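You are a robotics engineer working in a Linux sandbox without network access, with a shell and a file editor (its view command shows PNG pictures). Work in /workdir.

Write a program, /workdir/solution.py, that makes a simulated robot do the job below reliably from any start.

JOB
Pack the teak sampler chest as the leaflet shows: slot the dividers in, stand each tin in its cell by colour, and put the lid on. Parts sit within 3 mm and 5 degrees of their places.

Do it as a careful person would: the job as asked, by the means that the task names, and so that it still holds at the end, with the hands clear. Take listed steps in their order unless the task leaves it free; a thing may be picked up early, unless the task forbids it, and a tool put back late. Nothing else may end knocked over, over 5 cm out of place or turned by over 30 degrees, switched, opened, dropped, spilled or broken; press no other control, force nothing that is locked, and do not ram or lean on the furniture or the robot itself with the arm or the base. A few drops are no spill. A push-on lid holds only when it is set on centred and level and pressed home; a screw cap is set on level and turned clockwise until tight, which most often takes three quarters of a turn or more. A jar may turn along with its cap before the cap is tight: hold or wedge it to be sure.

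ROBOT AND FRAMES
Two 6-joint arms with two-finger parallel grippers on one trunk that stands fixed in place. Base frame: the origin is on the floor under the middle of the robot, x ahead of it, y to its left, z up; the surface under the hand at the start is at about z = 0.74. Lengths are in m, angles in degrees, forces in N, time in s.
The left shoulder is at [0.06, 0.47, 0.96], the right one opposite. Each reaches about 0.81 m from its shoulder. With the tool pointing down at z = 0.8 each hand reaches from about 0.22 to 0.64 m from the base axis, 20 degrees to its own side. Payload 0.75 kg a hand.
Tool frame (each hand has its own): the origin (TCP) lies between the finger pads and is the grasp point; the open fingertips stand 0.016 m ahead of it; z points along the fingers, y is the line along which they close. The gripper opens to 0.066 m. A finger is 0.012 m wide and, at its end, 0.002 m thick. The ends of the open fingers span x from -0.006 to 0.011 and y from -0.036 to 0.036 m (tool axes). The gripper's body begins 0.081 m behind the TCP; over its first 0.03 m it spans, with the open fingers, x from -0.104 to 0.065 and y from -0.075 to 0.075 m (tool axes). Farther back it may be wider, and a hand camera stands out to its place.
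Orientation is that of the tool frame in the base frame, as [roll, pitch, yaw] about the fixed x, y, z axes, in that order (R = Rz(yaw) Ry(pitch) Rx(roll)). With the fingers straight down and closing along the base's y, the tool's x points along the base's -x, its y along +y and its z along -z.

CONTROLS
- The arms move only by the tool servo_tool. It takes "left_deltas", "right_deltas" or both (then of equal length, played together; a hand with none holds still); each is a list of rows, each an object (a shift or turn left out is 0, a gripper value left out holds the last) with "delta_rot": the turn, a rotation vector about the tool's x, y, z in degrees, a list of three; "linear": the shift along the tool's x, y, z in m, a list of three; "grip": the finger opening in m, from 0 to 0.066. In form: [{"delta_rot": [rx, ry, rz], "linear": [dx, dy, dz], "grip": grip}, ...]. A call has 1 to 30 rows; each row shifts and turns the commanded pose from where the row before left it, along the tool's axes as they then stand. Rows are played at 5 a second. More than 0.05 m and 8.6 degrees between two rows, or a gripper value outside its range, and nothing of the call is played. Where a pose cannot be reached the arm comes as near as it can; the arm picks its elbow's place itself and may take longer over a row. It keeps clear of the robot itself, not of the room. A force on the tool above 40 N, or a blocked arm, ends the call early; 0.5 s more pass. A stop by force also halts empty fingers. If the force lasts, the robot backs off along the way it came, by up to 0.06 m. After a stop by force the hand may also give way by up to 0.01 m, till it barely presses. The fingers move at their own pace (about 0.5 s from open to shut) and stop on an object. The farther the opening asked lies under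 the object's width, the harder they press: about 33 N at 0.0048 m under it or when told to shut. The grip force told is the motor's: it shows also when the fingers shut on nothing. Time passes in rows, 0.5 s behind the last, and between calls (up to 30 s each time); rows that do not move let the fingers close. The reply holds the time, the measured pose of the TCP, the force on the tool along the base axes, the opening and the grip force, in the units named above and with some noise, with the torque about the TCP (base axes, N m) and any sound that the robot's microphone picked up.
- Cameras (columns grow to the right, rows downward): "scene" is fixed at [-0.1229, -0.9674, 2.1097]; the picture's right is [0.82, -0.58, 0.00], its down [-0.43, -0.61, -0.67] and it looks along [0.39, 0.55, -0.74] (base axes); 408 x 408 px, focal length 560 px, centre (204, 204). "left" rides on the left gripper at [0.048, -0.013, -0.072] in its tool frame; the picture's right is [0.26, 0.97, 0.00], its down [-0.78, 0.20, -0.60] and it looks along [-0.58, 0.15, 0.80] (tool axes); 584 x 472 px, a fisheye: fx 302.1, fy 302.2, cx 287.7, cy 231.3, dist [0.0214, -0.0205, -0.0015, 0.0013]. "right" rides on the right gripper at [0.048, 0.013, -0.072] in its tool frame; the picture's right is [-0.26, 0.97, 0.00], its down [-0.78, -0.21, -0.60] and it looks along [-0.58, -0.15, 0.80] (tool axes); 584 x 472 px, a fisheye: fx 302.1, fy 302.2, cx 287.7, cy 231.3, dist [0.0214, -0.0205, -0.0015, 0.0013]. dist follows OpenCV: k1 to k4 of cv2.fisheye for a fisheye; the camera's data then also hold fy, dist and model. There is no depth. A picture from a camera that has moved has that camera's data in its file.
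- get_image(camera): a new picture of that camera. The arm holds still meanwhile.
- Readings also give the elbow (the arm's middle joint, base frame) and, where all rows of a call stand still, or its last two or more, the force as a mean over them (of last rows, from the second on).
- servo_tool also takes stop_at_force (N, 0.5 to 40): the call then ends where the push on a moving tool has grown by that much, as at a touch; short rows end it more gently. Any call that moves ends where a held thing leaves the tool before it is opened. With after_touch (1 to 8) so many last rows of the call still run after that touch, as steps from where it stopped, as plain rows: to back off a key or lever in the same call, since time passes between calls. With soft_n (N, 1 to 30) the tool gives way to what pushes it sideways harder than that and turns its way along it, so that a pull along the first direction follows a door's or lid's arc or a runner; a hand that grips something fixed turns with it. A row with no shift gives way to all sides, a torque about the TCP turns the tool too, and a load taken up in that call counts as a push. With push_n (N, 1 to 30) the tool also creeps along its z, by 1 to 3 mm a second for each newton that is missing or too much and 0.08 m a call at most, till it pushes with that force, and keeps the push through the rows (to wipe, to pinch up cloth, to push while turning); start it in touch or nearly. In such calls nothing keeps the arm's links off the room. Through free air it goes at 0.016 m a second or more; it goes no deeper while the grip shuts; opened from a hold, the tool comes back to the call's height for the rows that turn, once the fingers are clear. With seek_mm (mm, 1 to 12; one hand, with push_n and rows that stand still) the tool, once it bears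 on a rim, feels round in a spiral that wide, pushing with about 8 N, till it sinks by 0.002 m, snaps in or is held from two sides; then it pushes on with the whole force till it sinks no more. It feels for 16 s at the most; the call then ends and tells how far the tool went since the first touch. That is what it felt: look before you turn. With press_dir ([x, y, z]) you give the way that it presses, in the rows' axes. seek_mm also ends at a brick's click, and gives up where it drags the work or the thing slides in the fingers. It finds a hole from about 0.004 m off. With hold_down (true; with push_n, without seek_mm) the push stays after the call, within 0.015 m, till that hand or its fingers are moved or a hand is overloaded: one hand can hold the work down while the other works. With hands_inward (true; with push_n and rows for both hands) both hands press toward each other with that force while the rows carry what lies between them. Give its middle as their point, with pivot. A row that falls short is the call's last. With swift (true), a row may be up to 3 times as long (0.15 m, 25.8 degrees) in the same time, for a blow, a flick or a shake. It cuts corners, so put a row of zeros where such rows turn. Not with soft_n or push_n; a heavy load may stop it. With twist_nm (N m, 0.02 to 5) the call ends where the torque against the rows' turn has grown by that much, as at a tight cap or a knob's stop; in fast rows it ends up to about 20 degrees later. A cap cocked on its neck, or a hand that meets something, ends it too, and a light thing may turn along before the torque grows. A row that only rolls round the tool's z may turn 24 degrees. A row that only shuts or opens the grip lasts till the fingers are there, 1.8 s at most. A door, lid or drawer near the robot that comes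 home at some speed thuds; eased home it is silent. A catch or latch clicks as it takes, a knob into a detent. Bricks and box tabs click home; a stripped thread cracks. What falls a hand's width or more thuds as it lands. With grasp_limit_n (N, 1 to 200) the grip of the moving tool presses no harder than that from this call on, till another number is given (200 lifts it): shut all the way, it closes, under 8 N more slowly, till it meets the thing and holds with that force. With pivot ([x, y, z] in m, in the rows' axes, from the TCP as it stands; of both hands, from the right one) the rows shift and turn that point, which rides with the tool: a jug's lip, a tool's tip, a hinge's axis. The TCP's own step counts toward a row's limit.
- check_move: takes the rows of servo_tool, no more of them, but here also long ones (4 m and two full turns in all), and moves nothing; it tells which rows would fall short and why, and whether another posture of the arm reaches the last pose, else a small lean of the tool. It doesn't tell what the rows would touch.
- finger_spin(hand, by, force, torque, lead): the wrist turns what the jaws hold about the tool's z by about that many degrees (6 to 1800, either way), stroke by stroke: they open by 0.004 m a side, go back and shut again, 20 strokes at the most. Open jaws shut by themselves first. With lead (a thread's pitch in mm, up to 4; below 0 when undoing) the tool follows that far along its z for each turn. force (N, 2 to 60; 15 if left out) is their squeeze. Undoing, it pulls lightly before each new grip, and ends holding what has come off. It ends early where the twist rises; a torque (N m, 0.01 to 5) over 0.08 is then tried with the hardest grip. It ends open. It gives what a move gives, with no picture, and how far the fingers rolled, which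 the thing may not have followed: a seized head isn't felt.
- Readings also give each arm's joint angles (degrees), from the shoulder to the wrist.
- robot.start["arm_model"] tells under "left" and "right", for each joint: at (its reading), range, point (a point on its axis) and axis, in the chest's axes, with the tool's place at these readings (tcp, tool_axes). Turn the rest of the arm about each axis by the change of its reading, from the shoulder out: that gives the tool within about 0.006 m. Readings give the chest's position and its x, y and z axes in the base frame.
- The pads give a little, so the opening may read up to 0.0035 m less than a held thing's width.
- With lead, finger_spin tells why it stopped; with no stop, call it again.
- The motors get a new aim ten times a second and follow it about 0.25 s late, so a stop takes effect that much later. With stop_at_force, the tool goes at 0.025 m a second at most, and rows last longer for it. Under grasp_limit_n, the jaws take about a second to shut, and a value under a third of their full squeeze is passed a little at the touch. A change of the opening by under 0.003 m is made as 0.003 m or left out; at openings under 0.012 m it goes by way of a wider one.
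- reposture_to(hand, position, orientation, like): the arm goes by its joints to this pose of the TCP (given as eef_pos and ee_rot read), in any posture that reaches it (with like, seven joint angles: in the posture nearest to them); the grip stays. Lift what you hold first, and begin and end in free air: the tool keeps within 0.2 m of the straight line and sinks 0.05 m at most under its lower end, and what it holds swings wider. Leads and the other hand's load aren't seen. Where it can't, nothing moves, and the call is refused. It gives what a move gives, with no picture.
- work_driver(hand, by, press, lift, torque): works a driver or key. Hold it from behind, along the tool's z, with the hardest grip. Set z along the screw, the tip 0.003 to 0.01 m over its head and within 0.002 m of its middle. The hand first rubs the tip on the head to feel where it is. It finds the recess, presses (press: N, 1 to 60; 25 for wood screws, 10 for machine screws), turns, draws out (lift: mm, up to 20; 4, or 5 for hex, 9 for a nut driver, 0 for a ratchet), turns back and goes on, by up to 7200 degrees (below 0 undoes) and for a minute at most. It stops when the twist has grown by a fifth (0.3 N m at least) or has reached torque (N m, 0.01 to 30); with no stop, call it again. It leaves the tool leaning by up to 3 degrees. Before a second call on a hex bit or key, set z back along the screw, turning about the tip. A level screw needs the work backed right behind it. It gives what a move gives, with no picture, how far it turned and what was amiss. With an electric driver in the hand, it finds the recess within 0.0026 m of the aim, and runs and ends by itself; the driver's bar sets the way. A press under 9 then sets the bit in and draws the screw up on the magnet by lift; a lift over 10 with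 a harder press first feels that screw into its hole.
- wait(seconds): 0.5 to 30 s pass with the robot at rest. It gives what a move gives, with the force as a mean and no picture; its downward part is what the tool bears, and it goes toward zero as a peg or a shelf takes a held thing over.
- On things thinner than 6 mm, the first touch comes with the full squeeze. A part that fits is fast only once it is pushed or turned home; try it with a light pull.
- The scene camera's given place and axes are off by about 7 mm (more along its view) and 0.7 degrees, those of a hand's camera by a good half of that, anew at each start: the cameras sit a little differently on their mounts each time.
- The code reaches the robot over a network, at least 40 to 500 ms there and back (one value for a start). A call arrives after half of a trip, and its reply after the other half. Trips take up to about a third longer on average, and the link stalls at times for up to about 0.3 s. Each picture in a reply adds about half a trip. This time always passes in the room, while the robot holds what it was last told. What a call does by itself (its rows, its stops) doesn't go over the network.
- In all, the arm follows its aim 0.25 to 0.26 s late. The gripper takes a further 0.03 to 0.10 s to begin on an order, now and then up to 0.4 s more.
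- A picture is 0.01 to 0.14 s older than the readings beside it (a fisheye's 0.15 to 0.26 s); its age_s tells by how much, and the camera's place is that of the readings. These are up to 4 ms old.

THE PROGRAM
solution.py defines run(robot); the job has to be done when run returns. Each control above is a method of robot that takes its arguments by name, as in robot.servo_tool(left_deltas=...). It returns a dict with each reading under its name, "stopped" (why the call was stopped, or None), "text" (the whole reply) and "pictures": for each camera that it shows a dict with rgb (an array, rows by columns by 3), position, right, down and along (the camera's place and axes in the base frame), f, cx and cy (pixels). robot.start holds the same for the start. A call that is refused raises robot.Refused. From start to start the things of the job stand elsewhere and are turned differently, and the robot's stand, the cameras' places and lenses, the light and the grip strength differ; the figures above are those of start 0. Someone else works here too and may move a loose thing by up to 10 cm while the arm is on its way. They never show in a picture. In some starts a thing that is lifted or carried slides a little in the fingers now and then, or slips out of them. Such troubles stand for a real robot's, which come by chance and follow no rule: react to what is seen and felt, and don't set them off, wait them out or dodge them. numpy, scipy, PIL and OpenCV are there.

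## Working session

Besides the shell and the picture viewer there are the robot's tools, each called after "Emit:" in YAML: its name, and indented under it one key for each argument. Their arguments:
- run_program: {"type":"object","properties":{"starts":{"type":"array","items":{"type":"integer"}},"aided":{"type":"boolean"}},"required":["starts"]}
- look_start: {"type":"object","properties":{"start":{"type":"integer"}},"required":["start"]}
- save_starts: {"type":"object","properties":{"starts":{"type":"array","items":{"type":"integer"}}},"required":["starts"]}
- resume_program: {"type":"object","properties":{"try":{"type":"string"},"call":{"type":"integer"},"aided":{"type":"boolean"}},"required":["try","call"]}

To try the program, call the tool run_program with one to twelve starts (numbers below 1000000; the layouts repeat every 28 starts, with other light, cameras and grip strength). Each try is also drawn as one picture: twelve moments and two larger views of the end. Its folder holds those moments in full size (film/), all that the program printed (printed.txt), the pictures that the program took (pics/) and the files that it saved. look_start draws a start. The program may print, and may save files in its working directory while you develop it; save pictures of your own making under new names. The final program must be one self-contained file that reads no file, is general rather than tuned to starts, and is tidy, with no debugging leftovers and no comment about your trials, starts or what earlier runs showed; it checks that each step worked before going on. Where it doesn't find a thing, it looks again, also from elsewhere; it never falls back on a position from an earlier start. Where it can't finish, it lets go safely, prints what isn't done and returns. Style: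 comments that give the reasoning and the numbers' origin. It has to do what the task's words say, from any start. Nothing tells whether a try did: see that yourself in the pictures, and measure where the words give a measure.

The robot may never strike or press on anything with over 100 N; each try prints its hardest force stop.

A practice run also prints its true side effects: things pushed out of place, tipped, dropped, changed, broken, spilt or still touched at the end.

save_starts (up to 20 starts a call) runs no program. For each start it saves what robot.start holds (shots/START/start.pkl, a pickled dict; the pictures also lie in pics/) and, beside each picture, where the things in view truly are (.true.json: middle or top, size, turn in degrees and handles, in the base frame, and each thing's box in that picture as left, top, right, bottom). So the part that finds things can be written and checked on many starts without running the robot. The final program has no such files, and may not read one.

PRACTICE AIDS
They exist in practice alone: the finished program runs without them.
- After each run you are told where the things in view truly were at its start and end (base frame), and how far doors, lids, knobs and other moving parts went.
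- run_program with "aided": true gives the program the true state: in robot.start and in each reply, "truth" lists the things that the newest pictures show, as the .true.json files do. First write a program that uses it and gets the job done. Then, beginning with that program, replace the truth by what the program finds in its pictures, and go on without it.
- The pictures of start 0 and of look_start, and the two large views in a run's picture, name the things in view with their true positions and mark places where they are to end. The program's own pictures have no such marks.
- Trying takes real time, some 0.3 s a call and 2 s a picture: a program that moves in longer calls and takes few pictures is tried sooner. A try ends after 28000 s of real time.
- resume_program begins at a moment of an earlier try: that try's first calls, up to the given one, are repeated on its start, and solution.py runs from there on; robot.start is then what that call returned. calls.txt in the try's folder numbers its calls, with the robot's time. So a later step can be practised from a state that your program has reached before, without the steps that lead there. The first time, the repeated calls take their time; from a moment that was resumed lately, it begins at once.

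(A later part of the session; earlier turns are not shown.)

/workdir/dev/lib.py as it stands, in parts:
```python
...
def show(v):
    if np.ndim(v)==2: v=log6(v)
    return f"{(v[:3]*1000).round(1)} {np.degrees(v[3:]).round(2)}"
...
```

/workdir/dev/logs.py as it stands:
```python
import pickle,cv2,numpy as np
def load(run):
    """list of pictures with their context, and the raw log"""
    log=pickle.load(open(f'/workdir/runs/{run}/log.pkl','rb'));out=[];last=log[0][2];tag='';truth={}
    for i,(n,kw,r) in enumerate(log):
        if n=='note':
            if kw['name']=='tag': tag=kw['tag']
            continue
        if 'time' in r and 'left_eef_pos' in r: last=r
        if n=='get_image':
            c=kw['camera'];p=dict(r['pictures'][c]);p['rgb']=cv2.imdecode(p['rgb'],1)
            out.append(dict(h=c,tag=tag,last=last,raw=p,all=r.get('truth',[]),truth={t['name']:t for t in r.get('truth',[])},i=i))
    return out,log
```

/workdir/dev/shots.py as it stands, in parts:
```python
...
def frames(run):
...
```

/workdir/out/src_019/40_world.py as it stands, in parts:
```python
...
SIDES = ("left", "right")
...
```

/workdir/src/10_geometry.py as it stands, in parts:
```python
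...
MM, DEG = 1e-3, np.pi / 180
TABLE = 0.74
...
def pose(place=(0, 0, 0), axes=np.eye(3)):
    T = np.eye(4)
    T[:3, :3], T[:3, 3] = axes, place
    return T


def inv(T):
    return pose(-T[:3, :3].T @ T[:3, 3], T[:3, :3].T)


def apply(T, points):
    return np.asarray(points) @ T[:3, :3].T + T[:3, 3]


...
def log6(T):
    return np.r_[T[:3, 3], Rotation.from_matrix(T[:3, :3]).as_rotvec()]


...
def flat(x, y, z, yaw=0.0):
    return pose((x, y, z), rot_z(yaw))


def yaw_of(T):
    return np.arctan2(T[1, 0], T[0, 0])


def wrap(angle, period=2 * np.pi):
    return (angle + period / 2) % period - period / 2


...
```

```bash
cd /workdir/dev; python3 story.py '022_start58' p 620 905 | cut -c1-190
```

```text
== 022_start58
632   gripped 21.4 of 22.2 miss 1.3 0.3
634 carry lid
640     wider lid 0.56 0.66 [-4.7 -3.9 -9.7 -0.8  1.2  0.5]
642     wider lid 0.33 0.90 [ 4.9  0.6  9.   0.3 -1.5 -0.6]
660     wider lid 0.53 0.77 [ 3.2  3.4  0.6  3.6 -2.8 -0.2]
666     wider lid 0.56 0.90 [-2.7 -3.   3.  -3.3  3.2 -0.1]
667 SETBACK the lid or the chest is not where it should be
669 carry lid
672     wider chest 0.33 0.67 [12.2  7.9 -0.3  0.4 -0.3 -0.5]
672     wider lid 0.78 0.79 [ 1.3  0.7  4.7  0.1 -0.  -0.4]
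674     wider lid 0.90 0.89 [-0.  -0.2 -4.3  0.  -1.4  0.6]
677     wider lid 0.91 0.92 [ 3.4  1.4  0.2  1.6 -3.9 -0.1]
683     wider lid 0.91 0.91 [ 2.3  1.4  0.2  1.5 -2.9  0.5]
684     wider lid 0.47 0.62 [ 3.1  2.5  0.8  2.3 -0.   0.6]
690   down 35.9 [ 0.6 -1.  28.3]
690 SETBACK the lid has caught on the lip
692 carry lid
692 SETBACK the lid cannot be put in as it is held
692 put down lid
702     wider blue tin 0.74 0.77 [-0.2 -4.1  0.4  0.4  0.1  1.3]
702   final [] yel[ 3.6 -0.   0.4] blu[ 3.8 -1.2  0.3]
702 pick yellow tin right lean 12 
711   gripped 43.9 of 45.1 miss 0.4 0.5
718   dipped to 0.0: 1.1 [ 1.8 -0.4  0.8]
723   dipped to 0.0: 0.6 [ 0.9 -0.3  0.6]
728   final [] yel[ 1.2 -0.9  0.3] blu[ 3.5 -1.2  0. ]
728 pick blue tin right lean 0 
736   gripped 43.9 of 45.0 miss 1.6 0.2
741   dipped to 0.0: 0.3 [0.4 0.9 0.1]
746   final [] whi[1.6 2.2 0.4] blu[ 0.4  1.3 -0. ]
746 pick white tin right lean 4 
756   gripped 43.9 of 45.1 miss 1.5 0.3
761   dipped to 0.0: 0.2 [ 0.2 -0.7  0.1]
766   final [] whi[-0.1  0.3  0.2]
766 search lid
768     spot lid [ 1.    0.32  0.23 -1.57] (0.89, 214)
768     spot lid [ 0.8   0.34 -0.07  1.52] (0.01, 33)
768     spot lid [0.89 0.32 0.23 1.57] (0.89, 217)
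768     spotted lid [0.32  0.232 0.744] True 1 0.89 214
771 pick lid left lean 12 
786   gripped 21.4 of 22.2 miss 1.0 0.3
788 carry lid
790     wider lid 0.90 0.90 [-0.2  0.1 -3.8  0.   0.1  0.3]
794     wider lid 0.71 0.73 [-2.7 -2.4 -5.1 -0.2  0.7  0.3]
796     wider lid 0.91 0.91 [ 4.2  0.4  4.7  0.3 -2.2 -0. ]
805     wider lid 0.92 0.93 [ 1.8  1.9  0.4  1.9 -1.9  0.7]
808     wider lid 0.93 0.94 [ 2.5 -0.9 -0.2 -1.  -2.2  0.5]
809 SETBACK the lid or the chest is not where it should be
811 carry lid
814     wider chest 0.63 0.63 [ 5.7  5.9 -0.2 -0.   0.   0.4]
816     wider lid 0.93 0.94 [ 1.5  0.   0.  -0.  -1.6  0.4]
819     wider lid 0.49 0.95 [ 4.4  0.1  0.2  0.1 -4.5  1.1]
822     wider lid 0.34 0.93 [ 7.8  0.9  0.4  0.7 -8.1  1.1]
825     wider lid 0.18 0.62 [ 11.8   6.3  -0.2   5.5 -11.5  -0.7]
826     wider lid 0.55 0.58 [ 0.7 -1.6 -0.8 -1.6 -1.8 -1.7]
827 STOPPED ["left joints allow a turn about the tool's z of: [140.0, -200.0]", 'stopped in row 7 (left hand): the held thing left the tool; the commanded pose is now the measured one']
828 SETBACK the lid slipped out of the fingers
828 search lid
832     spot chest [ 0.6   0.34 -0.06  1.41] (0.36, 187)
832     spot lid [ 0.73  0.33 -0.02  3.14] (0.16, 151)
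832     spot lid [ 0.8   0.34 -0.06  1.53] (0.02, 252)
832     spot lid [ 0.63  0.33 -0.02  0.  ] (0.2, 158)
832     spot lid [0.47 0.33 0.02 1.88] (0.49, 132)
832     spot lid [0.41 0.31 0.04 0.31] (0.42, 140)
832     spot lid [ 0.69  0.31 -0.01  1.73] (0.36, 219)
834     spot lid [ 0.8   0.34 -0.06  1.53] None
837     wider chest 0.37 0.69 [14.4 10.2 -0.5  1.6  0.   4. ]
837     spot lid [ 0.8   0.33 -0.05  1.6 ] (0.0, 63)
837     spot lid [ 0.39  0.33 -0.04  1.57] None
839     spot lid [ 0.8   0.33 -0.05  1.6 ] (0.0, 31)
841     spot lid [ 0.8   0.33 -0.05  1.61] (0.25, 41)
841     spot lid [ 0.46  0.33 -0.05  1.57] (0.43, 71)
841     spot lid [ 0.4   0.34 -0.    1.57] (0.35, 98)
844     spot lid [ 0.8   0.33 -0.05  1.61] (0.01, 31)
844     spot lid [0.41 0.33 0.02 1.88] (0.37, 71)
846     spot lid [ 0.8   0.33 -0.05  1.59] None
848     spot lid [ 0.8   0.33 -0.05  1.6 ] None
850     spot lid [ 0.8   0.33 -0.05  1.6 ] None
852     spot lid [ 0.8   0.33 -0.05  1.6 ] None
854     spot chest [0.63 0.33 0.04 3.14] (0.27, 237)
854     spot lid [ 0.68  0.35 -0.09 -2.98] (0.19, 85)
854     spot lid [ 0.63  0.33  0.05 -2.98] (0.35, 143)
854     spot lid [ 0.8   0.33 -0.05  1.6 ] (0.04, 228)
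854     spot lid [ 0.59  0.34 -0.08  0.  ] (0.59, 134)
854     spot lid [0.5  0.33 0.05 0.16] (0.35, 202)
854     spot lid [0.48 0.31 0.02 1.57] (0.14, 104)
854     spot lid [0.65 0.31 0.01 1.73] (0.75, 301)
854     spotted lid [0.314 0.006 0.782] False 22 0.75 301
856 pick lid right lean 12 
872   gripped 22.8 of 22.2 miss 3.0 0.2
877     wider lid 0.84 0.84 [  9.6  -1.3   0.9  -0.7 -10.6  -7. ]
877 carry lid
893   down 0.6 [-1.8  1.4  0.2]
897   pressed 0.6 [-1.8  1.4  0.1]
901   final [] lid[-1.   0.9 -0.3]
```

```bash
cd /workdir/dev; cat story.py z8.py shots.py judge.py lib.py
```

```text
import sys,pickle,glob,re,numpy as np
np.set_printoptions(suppress=True,linewidth=200,precision=2)
# story.py RUNGLOB [flags: s=see, p=spot, m=move, h=hover lines] [from call] [to call]
flags=sys.argv[2] if len(sys.argv)>2 else '';lo=int(sys.argv[3]) if len(sys.argv)>3 else 0;hi=int(sys.argv[4]) if len(sys.argv)>4 else 1e9
for d in sorted(glob.glob(f'/workdir/runs/{sys.argv[1]}')):
    print('==',d.split('/')[-1]);t=0
    for n,kw,r in pickle.load(open(d+'/log.pkl','rb')):
        if r and 'time' in r: t=r['time']
        if r and lo<=0:
            for k in r:
                if 'sound' in k or 'microphone' in k or 'heard' in k: print('   SOUND',t,k,r[k])
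        if n!='note' or not lo<=kw['call']<=hi: continue
        c=kw['call'];k=kw['name'];s=kw.get('sighting')
        if k=='phase' and ('h' in flags or not kw['text'].startswith('  hover')): print(c,kw['text'])
        if k=='stopped': print(c,'STOPPED',[l for l in kw['text'].split('\n') if not re.match(r'(left|right)_|chest |time',l)])
        if k=='plan' and 'l' in flags: print(c,'    plan',kw['text'])
        if k=='front': print(c,'front',round(kw['red'],2),round(kw['b'],2),kw['side'])
        if k=='see' and ('s' in flags or s and s['share']<.4 and 'w' in flags): print(c,'    see',kw['thing'],s and (round(float(s['share']),2),int(s['points'])))
        if k=='spot' and 'p' in flags: print(c,'    spot',kw['thing'],np.array(kw['at']),s and (round(float(s['share']),2),int(s['points'])))
        if k=='move' and 'm' in flags: print(c,'    move',kw['side'][0],kw['rows'],'way',np.degrees(kw['way']),'miss',np.degrees(kw['miss']))
from shots import *
run=sys.argv[1];F=frames(run);name=sys.argv[2]
for c in range(int(sys.argv[3]),int(sys.argv[4])):
    if c not in F or 'state' not in F[c]: continue
    f=F[c];s=f['state'];tr=f['truth']
    if name not in s['known'] or s['parent'][name] not in SIDES: continue
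    T=inv(s['where']['chest'])@s['where'][name]
    log=pickle.load(open(f'/workdir/runs/{run}/log.pkl','rb')) if 'log' not in dir() else log
    r=[x for x in log if x[0]!='note'][c][2]['truth'];ch=[t for t in r if t['name']=='teak chest']
    if not ch: continue
    ch=ch[0];a=ch['yaw']*DEG
    if np.cos(a-yaw_of(s['where']['chest']))<0: a+=np.pi
    d=max([t for t in r if t['name']==name.replace('first ','').replace('second ','')],key=lambda t:t['centre'][2])
    print(c,f['h'][0],'est',(apply(T,[0,0,.016])/MM).round(1),(log6(inv(seat_pose(name))@T@flat(0,0,0,np.pi*(T[:3,0]@seat_pose(name)[:3,0]<0)))[3:]/DEG).round(1),'true',(apply(inv(flat(*ch['centre'][:2],TABLE,a)),d['centre'])/MM).round(1),'tilt',d['tilt'],'yaw',wrap(d['yaw']-ch['yaw'],90),'chest',ch['centre'][:2],'hand',show(s['value'][name]@pose((0,0,.016)))[:22])
# shots.py RUN "[calls]" cols scale : the pictures of these calls with the world's outlines drawn in
import sys;sys.path.insert(0,'/workdir/dev')
from lib import *
def world_of(s):
    w=World();w.value,w.parent,w.joints,w.opening,w.slot=dict(s['value']),dict(s['parent']),dict(s['joints']),dict(s['opening']),dict(s['slot'])
    c=s['covariance'].astype(float);c=(c+c.T)/2;e,U=np.linalg.eigh(c);w.covariance=(U*e.clip(0))@U.T;w.shape={n:PARTS[n].shape for n in s['known']};return w
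def frames(run):
    log=pickle.load(open(f'/workdir/runs/{run}/log.pkl','rb'));out={};c=0;prev=None
    for n,kw,r in log[1:]:
        if n!='note':
            c+=1
            if n=='get_image':
                p=dict(r['pictures'][kw['camera']]);p['rgb']=cv2.imdecode(p['rgb'],1);cur=out[c]=dict(raw=p,h=kw['camera'],truth={t['name']:t for t in r.get('truth',[])},see=[],prev=prev,call=c)
        elif kw['name']=='state': cur['state']=prev=kw
        elif kw['name']=='see': cur['see'].append(kw)
    return out
def view_of(f):
    s=f['state'];w=world_of(s);v=View(s['camera'],f['raw'],s['balance']);v.clear=~v.mask(w.scene(v.camera,without=PARTS));return v,w
if __name__=='__main__':
    F=frames(sys.argv[1]);calls=[c for c in eval(sys.argv[2]) if c in F];ims=[];labs=[]
    sc=int(sys.argv[5]) if len(sys.argv)>5 else 1
    for c in calls:
        f=F[c]
        if 'state' not in f: ims.append(f['raw']['rgb'][::-1,::-1,::-1].copy());labs.append(f'{c}');continue
        v,w=view_of(f);items=[]
        for n in w.shape:
            o=Outline(v,w.shape[n],w.between(v.camera,n)[0],w.scene(v.camera,[n]),5)
            if len(o.points)>3:
                off,mer=o.candidates(2,3);sup=(mer*np.exp(-.5*(off/.8)**2)).max(1);items.append((o.pixels,np.where(sup[:,None]>.2,[[0,255,0]],[[0,0,255]])))
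        crop=None
        if len(sys.argv)>6: crop=eval(sys.argv[6])
        ims.append(draw(v,items,sc,crop));labs.append(f"{c} {f['h']} "+' '.join(f"{s['thing'][:5]}:{s['sighting']['share']:.2f}" if s['sighting'] else s['thing'][:5]+':-' for s in f['see']))
    tile(ims,'/workdir/out/t.png',int(sys.argv[3]),float(sys.argv[4]),flip=False,labels=labs)
# judge.py RUNGLOB : true offsets of the parts from their seats when last seen (aided runs only)
import sys,glob,pickle,numpy as np
SEAT={'ginger tin':(-54,27),'smoked tin':(0,27),'rosella tin':(54,27),'oolong tin':(-54,-27),'jasmine tin':(0,-27),'pandan tin':(54,-27),'long divider':(0,0),'teak lid':(0,0)}
for d in sorted(glob.glob(f'/workdir/runs/{sys.argv[1]}')):
    out={};calls=pics=0
    for n,kw,r in pickle.load(open(d+'/log.pkl','rb')):
        if n=='note': continue
        calls+=1;pics+=n=='get_image'
        T=r.get('truth',[]);c=[t for t in T if t['name']=='teak chest']
        if not c: continue
        c=c[0];a=np.radians(c['yaw']);R=np.array([[np.cos(a),np.sin(a)],[-np.sin(a),np.cos(a)]])
        for t in T:
            p=R@(np.array(t['centre'][:2])-c['centre'][:2])*1000;nm=t['name']
            if nm=='short divider':
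                if abs(p).max()<60: out['short'+'-+'[int(p[0]>0)]]=(p-[27*np.sign(p[0]),0],t['centre'][2])
            elif nm in SEAT: out[nm[:4]]=(p-SEAT[nm],t['centre'][2])
    print(d.split('/')[-1],calls,pics,' '.join(f"{k}({v[0][0]:.0f},{v[0][1]:.0f},{v[1]*1000:.0f})" for k,v in out.items()))
import sys,os,glob,time,pickle
os.environ.setdefault('OPENBLAS_NUM_THREADS','1')
sys.path.insert(0,'/workdir/dev')
for _f in sorted(glob.glob('/workdir/src/*.py')): exec(compile(open(_f).read(),_f,'exec'))
from logs import load
from tile import tile
from scipy.optimize import least_squares
np.set_printoptions(suppress=True,linewidth=200,precision=2)
def show(v):
    if np.ndim(v)==2: v=log6(v)
    return f"{(v[:3]*1000).round(1)} {np.degrees(v[3:]).round(2)}"
def read_tool(r,h): return pose(r[h+'_eef_pos'],Rotation.from_euler('xyz',r[h+'_ee_rot'],degrees=True).as_matrix())
def NOTE(*a,**k): pass
def table_mode(rgbs):
    H=0
    for rgb in rgbs:
        a,b,l=colour_of(cv2.GaussianBlur(rgb.astype('f4'),(0,0),1.0));m=(l>80)&(a+b>.15)
        H=H+np.histogram2d(a[m],b[m],bins=40,range=[[-.1,.3],[.05,.45]])[0]
    i,j=np.unravel_index(cv2.GaussianBlur(H,(0,0),1.5).argmax(),H.shape);return -.095+i*.01,.055+j*.01
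def views(run):
    P,log=load(run);W={h:table_mode([p['raw']['rgb'] for p in P if p['h']==h][:3]) for h in {p['h'] for p in P}}
    for p in P: p['W']=W[p['h']]
    return P
def V(p): return View(p['h'],p['raw'],p['W'])
def true_pose(t): return flat(t['centre'][0],t['centre'][1],t['centre'][2]-t['size'][2]/2,t['yaw']*DEG)
def draw(view,items,sc=2,crop=None):
    """items: (pixels, colours)"""
    im=cv2.resize((255*(view.rgb[...,::-1].clip(0,255)*np.array([.85,1,1.1])/255.).clip(0,1)**.75).astype('u1'),None,fx=sc,fy=sc,interpolation=cv2.INTER_CUBIC)
    for px,cols in items:
        for u,c in zip(px,np.broadcast_to(cols,(len(px),3))):
            x,y=np.round((u+.5)*sc-.5).astype(int);cv2.rectangle(im,(x,y),(x+(sc>1),y+(sc>1)),tuple(int(k) for k in c),-1)
    if crop is not None:
        (cx,cy),w,h=crop;im=np.pad(im,((h,h),(w,w),(0,0)));x=int(np.clip(cx,0,583)*sc)+w//2;y=int(np.clip(cy,0,471)*sc)+h//2;im=im[y:y+h,x:x+w]
    return np.ascontiguousarray(im[::-1,::-1] if view.camera!='scene' else im)
def last_item():
    o,miss,merit,sup=fit.last;return o.pixels,np.where(sup[:,None]>.2,[[0,255,0]],[[0,0,255]])
import inspect
from scipy.spatial import cKDTree
def defaults(f): return {k:v.default for k,v in inspect.signature(f).parameters.items() if v.default is not inspect._empty}
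def point_shift(a,b):
    """how each edge point of shape a moves (across its edge) in shape b"""
    ua=a.along/np.linalg.norm(a.along,axis=1,keepdims=True);ub=b.along/np.linalg.norm(b.along,axis=1,keepdims=True)
    key=lambda s,u:np.c_[s.points,(u[:,:,None]*u[:,None]).reshape(-1,9)*.02,s.owner*1.,s.faces.sum(1)*.005]
    j=cKDTree(key(b,ub)).query(key(a,ua))[1];d=b.points[j]-a.points
    return d-ub[j]*(d*ub[j]).sum(1,keepdims=True)
def dim_rows(view,T,o,shifts,reach,scale):
    off,mer=o.candidates(reach,3);k=(mer*np.exp(-.5*(off/reach*1.5)**2)).argmax(1);r=np.arange(len(k));off,mer=off[r,k],mer[r,k]
    w=np.sqrt(ramp(mer,.05,.4)/(1+(off/scale)**2))
    J=np.stack([((view.project(apply(T,o.points+s[o.index]))-o.pixels)*o.normals).sum(1) for s in shifts],1) if len(shifts) else np.zeros((len(w),0))
    return off,w,J
def joint_jac(h,q):
    T=tool_pose(h,q);return np.stack([log6(inv(T)@tool_pose(h,q+1e-5*e))/1e-5 for e in np.eye(6)],1)
def mounts(P):
    """tool in camera, per hand"""
    M={}
    for h in ('left','right'):
        p=next(p for p in P if p['h']==h and p['tag']=='fingers');v=V(p);M0=inv(v.told)@read_tool(p['last'],h)
        S=np.diag([2.5*MM,2.5*MM,6*MM]+[.25*DEG]*3)**2;C=carry(M0)
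        r=fit(v,gripper_shape(round(p['last'][h+'_grip_width'],4)),M0,C@S@C.T,[]);M[h]=M0@exp6(r[0]);M[h+'0']=M0
    return M
def fit_dims(make,G,keys,obs,sched=((2,.6),(2,.5),(1.5,.4),(1.5,.35)),prior={}):
    """obs: list of dict(v,T,others,[cov]); poses are eliminated view by view"""
    G=dict(G);G0=dict(G);n=len(keys);bias=np.zeros(2)
    for reach,scale in sched:
        s0=make(**G);sh=[point_shift(s0,make(**dict(G,**{k:G[k]+.01})))/.01*.01 for k in keys];H=np.zeros((n+2,n+2));b=np.zeros(n+2);keep=[];stats=[]
        for d in obs:
            o=Outline(d['v'],s0,d['T'],d['others'],3)
            if len(o.points)<10: keep.append(None);continue
            off,w,J=dim_rows(d['v'],d['T'],o,sh,reach,scale);J=np.c_[J/.01,o.outer==NOTHING,o.inner==GROOVE];off=off-J[:,-2:]@bias
            A=o.jacobian*w[:,None];B=J*w[:,None];y=off*w;N=np.linalg.inv(A.T@A+np.eye(6)*1+(np.linalg.inv(d['prior'])*.1 if 'prior' in d else 0));K=N@A.T
            H+=B.T@B-B.T@A@K@B;b+=B.T@y-B.T@A@K@y;keep.append((K@y,K@B));stats.append((o,off,w,d))
        pw=np.array([prior.get(k,1.) for k in keys]+[1,1])**2
        x=np.linalg.solve(H+np.diag(pw),b+pw*np.r_[[G0[k]-G[k] for k in keys],-bias]);bias+=x[-2:]
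        for k,dx in zip(keys,x):G[k]=round(float(G[k]+dx),2)
        for d,kp in zip(obs,keep):
            if kp: d['T']=d['T']@exp6(kp[0]-kp[1]@x)
        print(G,'bias',bias,np.median(abs(np.concatenate([s[1][s[2]>.2] for s in stats]))).round(3))
    return G,stats
def V(p): return View((p['h'],'camera') if p['h']!='scene' else 'scene',p['raw'],p['W'])
def feed(w,p):
    for h in SIDES: w.arm_read(h,joints_for(h,read_tool(p['last'],h)),p['last'][h+'_grip_width'])
def calibrated(P):
    w=World();feed(w,P[1])
    for h in SIDES:
        p=next(p for p in P if p['h']==h and p['tag']=='fingers');feed(w,p);v=V(p)
        w.put(v.camera,inv(read_tool(p['last'],h))@v.told,spread([3,3,6],.25),h);r=w.sight(v,h,0);w.absorb(v.camera,h,*r[:3])
    w.shape['chest']=chest_shape();first=True
    for p in P:
        if p['tag']=='chest':
            if first: w.put('chest',true_pose(p['truth']['teak chest']),spread([.4,.4,.1],[.05,.05,.4]));first=False
            feed(w,p);v=V(p);r=w.sight(v,'chest');w.absorb(v.camera,'chest',*r[:3])
    return w
TIN={'ginger tin':YELLOW,'smoked tin':BLACK,'rosella tin':RED,'oolong tin':BLUE,'jasmine tin':WHITE,'pandan tin':GREEN}
def torque(h,q):
    F=joint_frames(h,q);ms=[(1,(F[1][:3,3]+F[2][:3,3])/2,.8),(2,(F[2][:3,3]+F[3][:3,3])/2,.6),(5,F[4][:3,3]+F[5][:3,2]*.08+F[5][:3,0]*0.0,.8)]
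    out=np.zeros(6)
    for j in (1,2,4):
        for k,p,m in ms:
            if k>=j: out[j]+=np.cross(p-F[j][:3,3],[0,0,-9.8*m])@F[j][:3,1]
    return out
```

```bash
cd /workdir/dev; cat > z9.py <<'E'
# z9.py RUN from to : estimated and true lid over the chest
from shots import *
run=sys.argv[1];F=frames(run);name='lid'
log=pickle.load(open(f'/workdir/runs/{run}/log.pkl','rb'));R=[x for x in log if x[0]!='note']
ch=None
for c in range(int(sys.argv[2]),int(sys.argv[3])):
    if c not in F or 'state' not in F[c]: continue
    f=F[c];s=f['state']
    if name not in s['known'] or 'chest' not in s['known']: continue
    T=inv(s['where']['chest'])@s['where'][name]
    r=R[c][2]['truth'];ch=([t for t in r if t['name']=='teak chest'] or [ch])[0]
    d=[t for t in r if t['name']=='teak lid']
    if not ch or not d: continue
    a=ch['yaw']*DEG;d=d[0]
    if np.cos(a-yaw_of(s['where']['chest']))<0: a+=np.pi
    print(c,f['h'][0],' '.join(f"{q['thing'][0]}{q['sighting']['share']:.2f}" for q in f['see'] if q['sighting']),'est',(apply(T,[0,0,.031])/MM).round(1),(log6(T@flat(0,0,0,np.pi*(T[0,0]<0)))[3:]/DEG).round(1),'true',(apply(inv(flat(*ch['centre'][:2],TABLE,a)),d['centre'])/MM).round(1),'tilt',d['tilt'],'yaw',round(wrap(d['yaw']-ch['yaw'],90),1),'chest',ch['centre'][:2],'hand',show(s['value'][name]@pose((0,0,.05))) if s['parent'][name] in SIDES else '')
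E
python3 z9.py 022_start58 630 905 | cut -c1-200; python3 story.py '022_start58' h 630 692 | cut -c1-120
```

```text
630 l l0.76 est [ 494.5 -183.7   32.6] [ -0.1   0.3 -86.5] true [ 488.7 -184.1   35. ] tilt 0 yaw 3.0 chest [0.347, -0.085] hand 
634 l l0.85 est [ 497.3 -182.4  117.3] [  0.1  -0.1 -86.3] true [ 490.7 -184.   119. ] tilt 0 yaw 3.0 chest [0.347, -0.085] hand [ 3.3  0.1 12.1] [  -0.14 -164.32   -0.76]
636 l l0.89 est [  2.6   3.3 110.3] [ 0.8 -0.9 -0.2] true [  1.9   2.1 111. ] tilt 1 yaw 0.0 chest [0.347, -0.085] hand [ 3.3  0.1 12. ] [  -0.08 -164.33   -0.87]
637 r c0.61 l0.81 est [  4.4   3.7 111. ] [ 0.9 -1.  -0.2] true [  1.9   2.1 111. ] tilt 1 yaw 0.0 chest [0.347, -0.085] hand [ 3.3  0.1 12. ] [  -0.03 -164.28   -0.91]
639 l l0.89 est [  2.   -1.6 107.9] [ 3.3 -2.6 -0.2] true [ 5.9  2.2 97. ] tilt 6 yaw 0.0 chest [0.347, -0.085] hand [ 3.3  0.1 12. ] [  -0.01 -164.57   -0.86]
640 r c0.65 l0.66 est [ 6.3  2.3 98.6] [ 4.  -3.8  0.2] true [  3.    0.1 104. ] tilt 5 yaw 0.0 chest [0.347, -0.085] hand [ 9.4 -0.3 19.6] [  -0.93 -163.43   -1.22]
642 l l0.90 est [  0.4   1.2 110.3] [ 3.6 -1.9 -0.8] true [  0.1  -2.  112. ] tilt 4 yaw -1.0 chest [0.347, -0.085] hand [ 3.3  0.1 12. ] [  -0.03 -164.92   -0.86]
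643 r c0.61 l0.81 est [  1.5  -0.1 112.3] [ 3.2 -1.8 -0.6] true [  0.1  -2.  112. ] tilt 4 yaw -1.0 chest [0.347, -0.085] hand [ 3.4  0.1 11.9] [  -0.11 -164.97   -0.72]
645 l l0.90 est [  3.2   1.1 111.6] [ 3.4 -2.4 -0.2] true [  2.    0.1 112. ] tilt 4 yaw 0.0 chest [0.347, -0.085] hand [ 3.4  0.1 12. ] [  -0.07 -164.94   -0.74]
646 r c0.61 l0.81 est [  3.1   1.4 111.5] [ 3.4 -2.4 -0.2] true [  2.    0.1 111. ] tilt 4 yaw 0.0 chest [0.347, -0.085] hand [ 3.4  0.  12. ] [  -0.08 -164.95   -0.72]
648 l l0.90 est [  4.3   1.6 109.6] [ 3.5 -2.7 -0.3] true [  3.    0.1 109. ] tilt 4 yaw -1.0 chest [0.347, -0.085] hand [ 3.4  0.1 12. ] [  -0.06 -164.94   -0.73]
649 r c0.63 l0.78 est [  4.6   1.6 109.4] [ 3.5 -2.8 -0.3] true [  3.    0.1 109. ] tilt 4 yaw -1.0 chest [0.347, -0.085] hand [ 3.4  0.1 12. ] [  -0.06 -164.94   -0.73]
651 l l0.90 est [ -4.3  -3.7 104.4] [ 2.5 -0.8 -0.4] true [ -4.9  -4.2 105. ] tilt 3 yaw -1.0 chest [0.347, -0.085] hand [ 3.3  0.1 12. ] [  -0.04 -164.92   -0.81]
652 r l0.80 est [ -3.8  -3.5 104.7] [ 2.4 -0.8 -0.4] true [ -4.9  -4.2 105. ] tilt 3 yaw -1.0 chest [0.347, -0.085] hand [ 3.4  0.  12. ] [  -0.09 -164.93   -0.7 ]
654 l l0.89 est [ -3.4  -3.5 101.1] [ 2.5 -1.1 -0.3] true [ -4.9  -4.2 101. ] tilt 3 yaw 0.0 chest [0.347, -0.085] hand [ 3.4  0.1 12. ] [  -0.05 -164.92   -0.8 ]
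655 r l0.66 est [ -3.4  -3.5 101.3] [ 2.5 -1.2 -0.3] true [ -4.9  -4.2 101. ] tilt 3 yaw 0.0 chest [0.347, -0.085] hand [ 3.3  0.1 12. ] [  -0.07 -164.9    -0.79]
657 l l0.83 est [ 1.8 -0.7 73.7] [ 2.6 -0.3 -0.1] true [ 0.1 -3.  74. ] tilt 3 yaw 0.0 chest [0.347, -0.086] hand [ 3.7  0.  11.6] [  -0.24 -167.69    1.23]
658 r l0.55 est [ 1.4 -0.2 73.4] [ 2.7 -0.4 -0.3] true [ 0.1 -3.  74. ] tilt 3 yaw 0.0 chest [0.347, -0.086] hand [ 3.7  0.  11.6] [  -0.14 -167.65    1.14]
660 l l0.77 est [ 5.9  4.6 70.4] [-0.1  0.3 -0.8] true [ 1.   0.1 71. ] tilt 0 yaw 0.0 chest [0.345, -0.082] hand [ 2.9  0.3 11.3] [   0.83 -170.33    6.49]
661 r l0.55 est [ 6.9  5.1 70.4] [ 0.1 -0.1 -0.8] true [ 1.   0.1 71. ] tilt 0 yaw 0.0 chest [0.345, -0.082] hand [ 2.8  0.3 11.3] [   0.83 -170.28    6.43]
666 l l0.90 est [ 5.1  4.  77.3] [ 3.1 -2.2 -0.5] true [-7.7 -5.4 79. ] tilt 4 yaw 0.0 chest [0.34, -0.074] hand [ 2.3 -0.   8.5] [   0.38 -167.18    1.45]
667 r l0.63 est [ 5.2  4.8 77.8] [ 3.1 -2.4 -0.7] true [-7.7 -5.4 79. ] tilt 4 yaw 0.0 chest [0.34, -0.074] hand [2.2 0.  8.5] [   0.45 -167.13    1.37]
669 l l0.89 est [ 12.6   9.8 118.3] [ 3.5 -2.6 -1. ] true [  0.   0. 119.] tilt 4 yaw 0.0 chest [0.34, -0.074] hand [ 2.3 -0.   8.5] [   0.42 -167.34    1.27]
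671 l l0.91 est [  2.5   2.3 103.7] [ 1.1 -1.4 -0.1] true [-11.6  -7.6 108. ] tilt 1 yaw 1.0 chest [0.34, -0.074] hand [2.3 0.  8.5] [   0.5  -166.86    1.  ]
672 r c0.67 l0.79 est [-10.4  -5.6 108.7] [ 0.6 -1.  -0.1] true [-11.6  -7.6 109. ] tilt 1 yaw 1.0 chest [0.34, -0.074] hand [0.  0.1 4.6] [   1.12 -166.85    1.03]
674 l l0.89 est [-0.1 -2.7 77. ] [ 3.3 -1.2  0.5] true [-1.7 -5.1 77. ] tilt 4 yaw 1.0 chest [0.34, -0.074] hand [ 2.2 -0.   8.5] [   0.31 -168.25    1.17]
675 r l0.58 est [ 0.  -2.1 76.9] [ 3.3 -1.5  0.2] true [-1.7 -5.1 77. ] tilt 4 yaw 1.0 chest [0.34, -0.074] hand [2.2 0.  8.6] [   0.41 -168.18    1.08]
677 l l0.92 est [-2.2 -2.5 86.9] [ 1.7  1.7 -0.3] true [-3.8 -4.2 89. ] tilt 3 yaw 0.0 chest [0.34, -0.074] hand [2.2 0.1 8.5] [   0.82 -172.03    3.47]
678 r l0.60 est [-2.5 -2.6 89.2] [ 1.5  1.7 -0.3] true [-3.8 -4.2 89. ] tilt 3 yaw 0.0 chest [0.34, -0.074] hand [2.1 0.1 8.5] [   0.81 -171.99    3.47]
680 l l0.92 est [ 9.7  4.9 89.6] [ 2.9 -2.7 -0.8] true [ 7.9  2.4 88. ] tilt 5 yaw 0.0 chest [0.339, -0.072] hand [2.  0.  8.6] [   1.46 -170.96    3.37]
681 r l0.63 est [10.2  5.2 88.2] [ 3.  -2.9 -0.8] true [ 7.9  2.4 88. ] tilt 5 yaw 0.0 chest [0.339, -0.072] hand [1.9 0.1 8.7] [   1.48 -170.93    3.3 ]
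683 l l0.91 est [ 8.2  4.3 78.8] [1.9 0.1 0.4] true [ 3.9  1.2 79. ] tilt 0 yaw 1.0 chest [0.339, -0.072] hand [2.1 0.1 8.5] [   0.93 -173.77    5.64]
684 r l0.62 est [ 5.2  3.  79.5] [-0.4  0.1  1.1] true [ 3.9  1.2 79. ] tilt 0 yaw 1.0 chest [0.339, -0.072] hand [-0.9  0.4  8.1] [   0.17 -173.66    9.14]
689 l l0.91 est [ 1.9 -0.9 98.8] [-1.5  3.9 -0.2] true [ 0.2 -3.  99. ] tilt 4 yaw 0.0 chest [0.339, -0.072] hand [1.8 0.2 8.7] [   0.24 -175.16    9.09]
690 r l0.61 est [ 2.7 -0.3 99.2] [-1.4  3.8 -0.4] true [ 0.2 -3.  99. ] tilt 4 yaw 0.0 chest [0.339, -0.072] hand [1.9 0.2 8.7] [   0.28 -175.17    9.07]
692 l l0.89 est [  6.2   2.5 124. ] [-0.9  4.4 -0.2] true [  4.    0.2 123. ] tilt 4 yaw 0.0 chest [0.339, -0.072] hand [1.8 0.2 8.7] [  -0.11 -175.69    8.43]
768 l c0.65 est [301.4  38.1  34.9] [ 0.3 -0.6  2.9] true [299.4  37.7  31. ] tilt 0 yaw 3.0 chest [0.339, -0.072] hand 
771 l c0.85 l0.84 est [300.5  37.5  32.7] [ 0.4 -0.3  2.9] true [299.4  37.7  31. ] tilt 0 yaw 3.0 chest [0.339, -0.072] hand 
776 l c0.83 l0.85 est [300.5  36.5  31.4] [ 0.3 -0.2  2.9] true [299.4  37.7  31. ] tilt 0 yaw 3.0 chest [0.339, -0.072] hand 
778 l c0.88 l0.85 est [299.4  36.4  30.5] [0.1 0.  2.6] true [299.4  37.7  31. ] tilt 0 yaw 3.0 chest [0.339, -0.072] hand 
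780 l c0.86 l0.86 est [299.3  36.3  30.3] [-0.   0.   2.6] true [299.4  37.7  31. ] tilt 0 yaw 3.0 chest [0.339, -0.072] hand 
782 l l0.82 est [299.2  36.4  30. ] [-0.   0.1  2.5] true [299.4  37.7  31. ] tilt 0 yaw 3.0 chest [0.339, -0.072] hand 
784 l l0.81 est [299.   36.4  30. ] [-0.   0.1  2.5] true [299.4  37.7  31. ] tilt 0 yaw 3.0 chest [0.339, -0.072] hand 
788 l l0.92 est [297.2  37.  117.5] [-0.1  0.5  3. ] true [296.4  38.6 117. ] tilt 0 yaw 3.0 chest [0.339, -0.072] hand [ 2.2  0.1 14. ] [  -0.87 -168.26   -0.43]
790 l l0.90 est [  0.4   5.6 106.6] [ 0.7 -0.6 -0.1] true [ -3.3   5.8 107. ] tilt 1 yaw 0.0 chest [0.339, -0.072] hand [ 3.1  0.1 17.7] [  -1.27 -168.15   -0.36]
791 r c0.68 l0.80 est [ -1.7   7.2 107.2] [ 0.7 -0.7 -0.6] true [ -3.3   5.8 107. ] tilt 1 yaw 0.0 chest [0.339, -0.072] hand [ 3.1  0.1 17.7] [  -1.24 -168.11   -0.39]
793 l l0.92 est [  0.3   2.2 106.1] [ 3.9 -3.  -0.3] true [  1.8   4.1 101. ] tilt 6 yaw 0.0 chest [0.339, -0.072] hand [ 3.1  0.2 17.7] [  -1.31 -168.28   -0.34]
794 r c0.67 l0.73 est [  2.7   4.7 101.3] [ 4.2 -3.7 -0.1] true [ -0.1   2.  107. ] tilt 5 yaw 0.0 chest [0.339, -0.072] hand [ 6.3 -0.1 21.8] [  -1.82 -167.61   -0.19]
796 l l0.91 est [ -1.    2.4 105.8] [ 3.8 -1.2 -0.6] true [ -1.1   0.9 107. ] tilt 4 yaw 0.0 chest [0.339, -0.072] hand [ 3.   0.1 17.7] [  -1.72 -169.82    0.3 ]
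797 r c0.65 l0.76 est [ -0.4   1.9 106.6] [ 3.6 -1.2 -0.5] true [ -1.1   0.9 107. ] tilt 4 yaw 0.0 chest [0.339, -0.072] hand [ 3.   0.1 17.7] [  -1.76 -169.83    0.39]
799 l l0.90 est [ 6.8  6.6 95.1] [ 4.4 -3.7 -0.6] true [ 5.7  5.3 95. ] tilt 6 yaw 0.0 chest [0.339, -0.072] hand [ 3.   0.1 17.7] [  -1.74 -169.83    0.34]
800 r c0.68 l0.72 est [ 6.4  6.4 95.1] [ 4.3 -3.7 -0.5] true [ 5.7  5.3 95. ] tilt 6 yaw 0.0 chest [0.339, -0.072] hand [ 3.   0.1 17.7] [  -1.75 -169.82    0.35]
802 l l0.91 est [ 7.3  6.3 89.9] [ 4.5 -4.1 -0.2] true [ 6.7  5.4 91. ] tilt 6 yaw 0.0 chest [0.339, -0.072] hand [ 3.   0.1 17.7] [  -1.76 -169.82    0.33]
803 r c0.69 l0.62 est [ 6.9  6.4 90.6] [ 4.5 -4.  -0.3] true [ 6.7  5.4 91. ] tilt 6 yaw 0.0 chest [0.339, -0.072] hand [ 3.   0.1 17.7] [  -1.76 -169.83    0.33]
805 l l0.93 est [-0.  -0.2 77.3] [ 1.6 -0.9  0.2] true [ 0.1 -1.  77. ] tilt 2 yaw 1.0 chest [0.339, -0.072] hand [ 2.8  0.3 17.4] [  -2.55 -171.71    3.36]
806 r l0.63 est [ 0.5 -0.  77.3] [ 1.6 -1.   0.3] true [ 0.1 -1.  77. ] tilt 2 yaw 1.0 chest [0.339, -0.072] hand [ 2.9  0.3 17.4] [  -2.59 -171.7     3.4 ]
808 l l0.94 est [ 6.6  4.4 79.5] [ 4.1 -0.1  0.2] true [ 0.1 -2.  80. ] tilt 4 yaw 0.0 chest [0.334, -0.066] hand [ 2.3  0.2 17.7] [  -3.47 -173.96    2.06]
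809 r l0.61 est [ 6.8  4.9 79.7] [ 4.2 -0.1  0.1] true [ 0.1 -2.  80. ] tilt 4 yaw 0.0 chest [0.334, -0.066] hand [ 2.3  0.2 17.7] [  -3.44 -173.96    2.03]
811 l l0.92 est [ 13.1  12.6 111. ] [ 5.  -0.7 -0.3] true [  6.8   6.2 111. ] tilt 5 yaw -1.0 chest [0.334, -0.066] hand [ 2.3  0.2 17.7] [  -3.42 -173.97    1.91]
813 l l0.92 est [  4.3   7.9 101.7] [ 1.  -0.9 -0.4] true [ -2.1   1.9 102. ] tilt 1 yaw -1.0 chest [0.334, -0.066] hand [ 2.3  0.2 17.7] [  -3.4  -173.99    1.9 ]
814 r c0.63 l0.71 est [ -1.1   2.2 101.9] [ 1.  -0.9 -1. ] true [ -2.1   1.9 102. ] tilt 1 yaw -1.0 chest [0.334, -0.066] hand [ 2.3  0.2 17.7] [  -3.38 -174.      1.94]
816 l l0.94 est [10.8  8.8 96.9] [ 3.9 -1.9 -0.2] true [ 9.7  8.3 97. ] tilt 4 yaw 0.0 chest [0.334, -0.066] hand [ 2.2  0.2 17.7] [  -3.99 -175.55    2.01]
817 r c0.65 l0.69 est [10.8  8.9 96.8] [ 4.  -2.  -0.2] true [ 9.7  8.3 97. ] tilt 4 yaw 0.0 chest [0.334, -0.066] hand [ 2.2  0.2 17.7] [  -4.   -175.54    2.01]
819 l l0.95 est [15.3 11.5 84.2] [4.4 0.4 0.7] true [13.6 10.5 85. ] tilt 5 yaw 0.0 chest [0.334, -0.066] hand [ 1.7  0.2 17.7] [  5.72 179.76  -2.39]
820 r c0.65 l0.55 est [15.2 12.  84.4] [4.4 0.3 0.6] true [13.6 10.5 85. ] tilt 5 yaw 0.0 chest [0.334, -0.066] hand [ 1.7  0.2 17.7] [  5.68 179.8   -2.37]
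822 l l0.93 est [22.5 14.5 96.4] [2.9 5.2 0.9] true [21.5 13.8 95. ] tilt 6 yaw 1.0 chest [0.334, -0.066] hand [ 0.9  0.5 17.7] [  6.93 171.68  -3.69]
823 r c0.64 l0.69 est [21.9 13.8 95.7] [2.7 5.5 0.8] true [21.5 13.8 95. ] tilt 7 yaw 1.0 chest [0.334, -0.066] hand [ 0.9  0.4 17.8] [  6.92 171.6   -3.85]
825 l l0.62 est [48.2 21.6 83.7] [-1.7  7.5 -0.5] true [46.3 19.6 83. ] tilt 15 yaw -2.0 chest [0.333, -0.065] hand [-0.9  2.2 18.9] [  5.72 159.95 -12.08]
826 r c0.68 l0.58 est [48.4 22.1 82.9] [-0.1  9.2 -2.3] true [46.3 19.6 82. ] tilt 15 yaw -2.0 chest [0.333, -0.065] hand [-0.4  2.  19.9] [  2.81 158.46 -10.22]
854 l c0.09 est [68.6 21.6 70.3] [-14.5  17.1   1.7] true [72.8 20.5 70. ] tilt 22 yaw -1.0 chest [0.326, -0.055] hand 
856 l l0.78 est [67.8 21.4 70.9] [-14.   17.3   1.4] true [72.8 20.5 70. ] tilt 22 yaw -1.0 chest [0.326, -0.055] hand 
859 r l0.89 est [73.6 20.5 70.4] [-13.8  17.4   0.8] true [72.8 20.5 70. ] tilt 22 yaw -1.0 chest [0.326, -0.055] hand 
861 r l0.91 est [73.5 20.5 70.3] [-13.7  17.5   0.6] true [72.8 20.5 70. ] tilt 22 yaw -1.0 chest [0.326, -0.055] hand 
863 r l0.84 est [73.8 20.3 70. ] [-13.7  17.4   0.7] true [72.8 20.5 70. ] tilt 22 yaw -1.0 chest [0.326, -0.055] hand 
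865 r l0.85 est [74.  19.8 70. ] [-13.7  17.4   0.8] true [72.8 20.5 70. ] tilt 22 yaw -1.0 chest [0.326, -0.055] hand 
867 r l0.86 est [73.4 19.6 70. ] [-13.8  17.3   1.2] true [71.8 20.5 70. ] tilt 21 yaw -1.0 chest [0.326, -0.055] hand 
869 r l0.85 est [73.3 19.4 70. ] [-13.8  17.3   1.2] true [71.7 19.5 70. ] tilt 21 yaw -1.0 chest [0.326, -0.055] hand 
877 r l0.84 est [ 75.   25.5 129.5] [-2.3  8.1 -4.6] true [ 74.9  24.4 130. ] tilt 8 yaw -5.0 chest [0.326, -0.055] hand [ 3.9 -0.1 13.5] [  10.55 -177.93   -2.04]
880 r l0.88 est [ -0.5  -0.5 118.9] [ 0.2  0.3 -0.1] true [ -1.1  -2.  120. ] tilt 1 yaw 0.0 chest [0.326, -0.055] hand [ 4.1 -0.2 13.5] [  10.57 -177.95   -1.9 ]
881 l c0.69 l0.88 est [ -2.7  -0.1 119.1] [0.6 0.4 0.2] true [ -1.1  -2.  120. ] tilt 1 yaw 0.0 chest [0.326, -0.055] hand [ 4.  -0.1 13.5] [  10.51 -177.91   -1.89]
883 r l0.85 est [  3.8  -5.6 116.8] [2.9 2.  0.1] true [  4.8  -6.2 117. ] tilt 4 yaw 0.0 chest [0.326, -0.055] hand [ 4.  -0.1 13.5] [  10.55 -177.92   -1.94]
884 l c0.70 l0.88 est [  3.8  -5.1 116.6] [3.2 2.1 0.1] true [  4.8  -6.2 117. ] tilt 4 yaw 0.0 chest [0.326, -0.055] hand [ 4.  -0.1 13.5] [  10.53 -177.92   -1.92]
886 r l0.88 est [ 4.  -4.7 85.8] [ 3.   1.9 -0.2] true [ 4.8 -5.2 86. ] tilt 4 yaw 0.0 chest [0.326, -0.055] hand [ 4.  -0.1 13.5] [  10.56 -177.93   -1.93]
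887 l l0.82 est [ 4.2 -4.3 85.5] [ 3.   2.  -0.1] true [ 4.8 -5.2 86. ] tilt 4 yaw 0.0 chest [0.326, -0.055] hand [ 4.  -0.1 13.6] [  10.57 -177.9    -1.98]
892 r l0.91 est [-2.1  0.7 71.3] [-0.2 -0.  -0.4] true [ 1. -1. 72.] tilt 0 yaw 0.0 chest [0.324, -0.057] hand [ 4.1 -0.1 13.5] [  11.37 -178.17   -2.5 ]
893 l l0.83 est [-1.8  1.6 71.2] [-0.2  0.1 -0.1] true [ 1. -1. 72.] tilt 0 yaw 0.0 chest [0.324, -0.057] hand [ 4.  -0.1 13.5] [  11.33 -178.15   -2.53]
896 r l0.92 est [-1.6  1.4 71. ] [-0.4  0.  -0.3] true [ 1. -1. 72.] tilt 0 yaw 0.0 chest [0.324, -0.057] hand [ 4.2 -0.1 13.3] [  11.52 -178.21   -2.75]
897 l l0.82 est [-1.7  1.6 71.1] [-0.4  0.1 -0.1] true [ 1. -1. 72.] tilt 0 yaw 0.0 chest [0.324, -0.057] hand [ 4.2 -0.1 13.3] [  11.47 -178.2    -2.74]
901 l l0.71 est [-1.1  1.3 70.7] [-0.7 -0.1 -0.3] true [ 1. -1. 71.] tilt 0 yaw 0.0 chest [0.324, -0.057] hand 
== 022_start58
630   hover 0 [-0.1 -1.1  0.5  0.3 -0.   0.1]
632   gripped 21.4 of 22.2 miss 1.3 0.3
634 carry lid
637   hover 48 [-10.7   9.4  -5.3   2.    1.   -0.7]
640     wider lid 0.56 0.66 [-4.7 -3.9 -9.7 -0.8  1.2  0.5]
640   hover 48 [-13.4   5.1 -18.4  -0.9  -1.8   0.4]
642     wider lid 0.33 0.90 [ 4.9  0.6  9.   0.3 -1.5 -0.6]
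643   hover 48 [-7.1  4.2 -5.4 -0.3  0.2 -0.5]
646   hover 48 [-8.5  5.4 -6.  -0.4 -0.4 -0.1]
649   hover 18 [-3.8  7.  21.4 -0.6 -0.8 -0.2]
652   hover 18 [ 3.   2.  15.5  0.5  1.1 -0.6]
655   hover 18 [ 1.8  1.9 12.3  0.4  0.8 -0.4]
658   hover 18 [ -9.4   3.7 -14.    0.2   1.6  -0.5]
660     wider lid 0.53 0.77 [ 3.2  3.4  0.6  3.6 -2.8 -0.2]
666     wider lid 0.56 0.90 [-2.7 -3.   3.  -3.3  3.2 -0.1]
667 SETBACK the lid or the chest is not where it should be
669 carry lid
672     wider chest 0.33 0.67 [12.2  7.9 -0.3  0.4 -0.3 -0.5]
672     wider lid 0.78 0.79 [ 1.3  0.7  4.7  0.1 -0.  -0.4]
672   hover 48 [  3.7  -0.2 -11.2   2.3   1.   -0.6]
672   hover 18 [ 9.9  0.5 18.1  2.3  1.  -0.6]
674     wider lid 0.90 0.89 [-0.  -0.2 -4.3  0.  -1.4  0.6]
675   hover 18 [ -6.5   1.5 -11.2  -0.3   0.5   0.2]
677     wider lid 0.91 0.92 [ 3.4  1.4  0.2  1.6 -3.9 -0.1]
678   hover 18 [-3.3  2.7  0.8  1.3  3.7 -0.8]
681   hover 18 [-13.9   9.7  -0.2  -0.1  -1.   -0.7]
683     wider lid 0.91 0.91 [ 2.3  1.4  0.2  1.5 -2.9  0.5]
684     wider lid 0.47 0.62 [ 3.1  2.5  0.8  2.3 -0.   0.6]
690   down 35.9 [ 0.6 -1.  28.3]
690 SETBACK the lid has caught on the lip
692 carry lid
692 SETBACK the lid cannot be put in as it is held
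692 put down lid
```

```bash
cd /workdir/dev; python3 shots.py 022_start58 "[635,640,641,642,644,645,659,660,661,666,667,672]" 4 0.62
```

```text
(no output)
```

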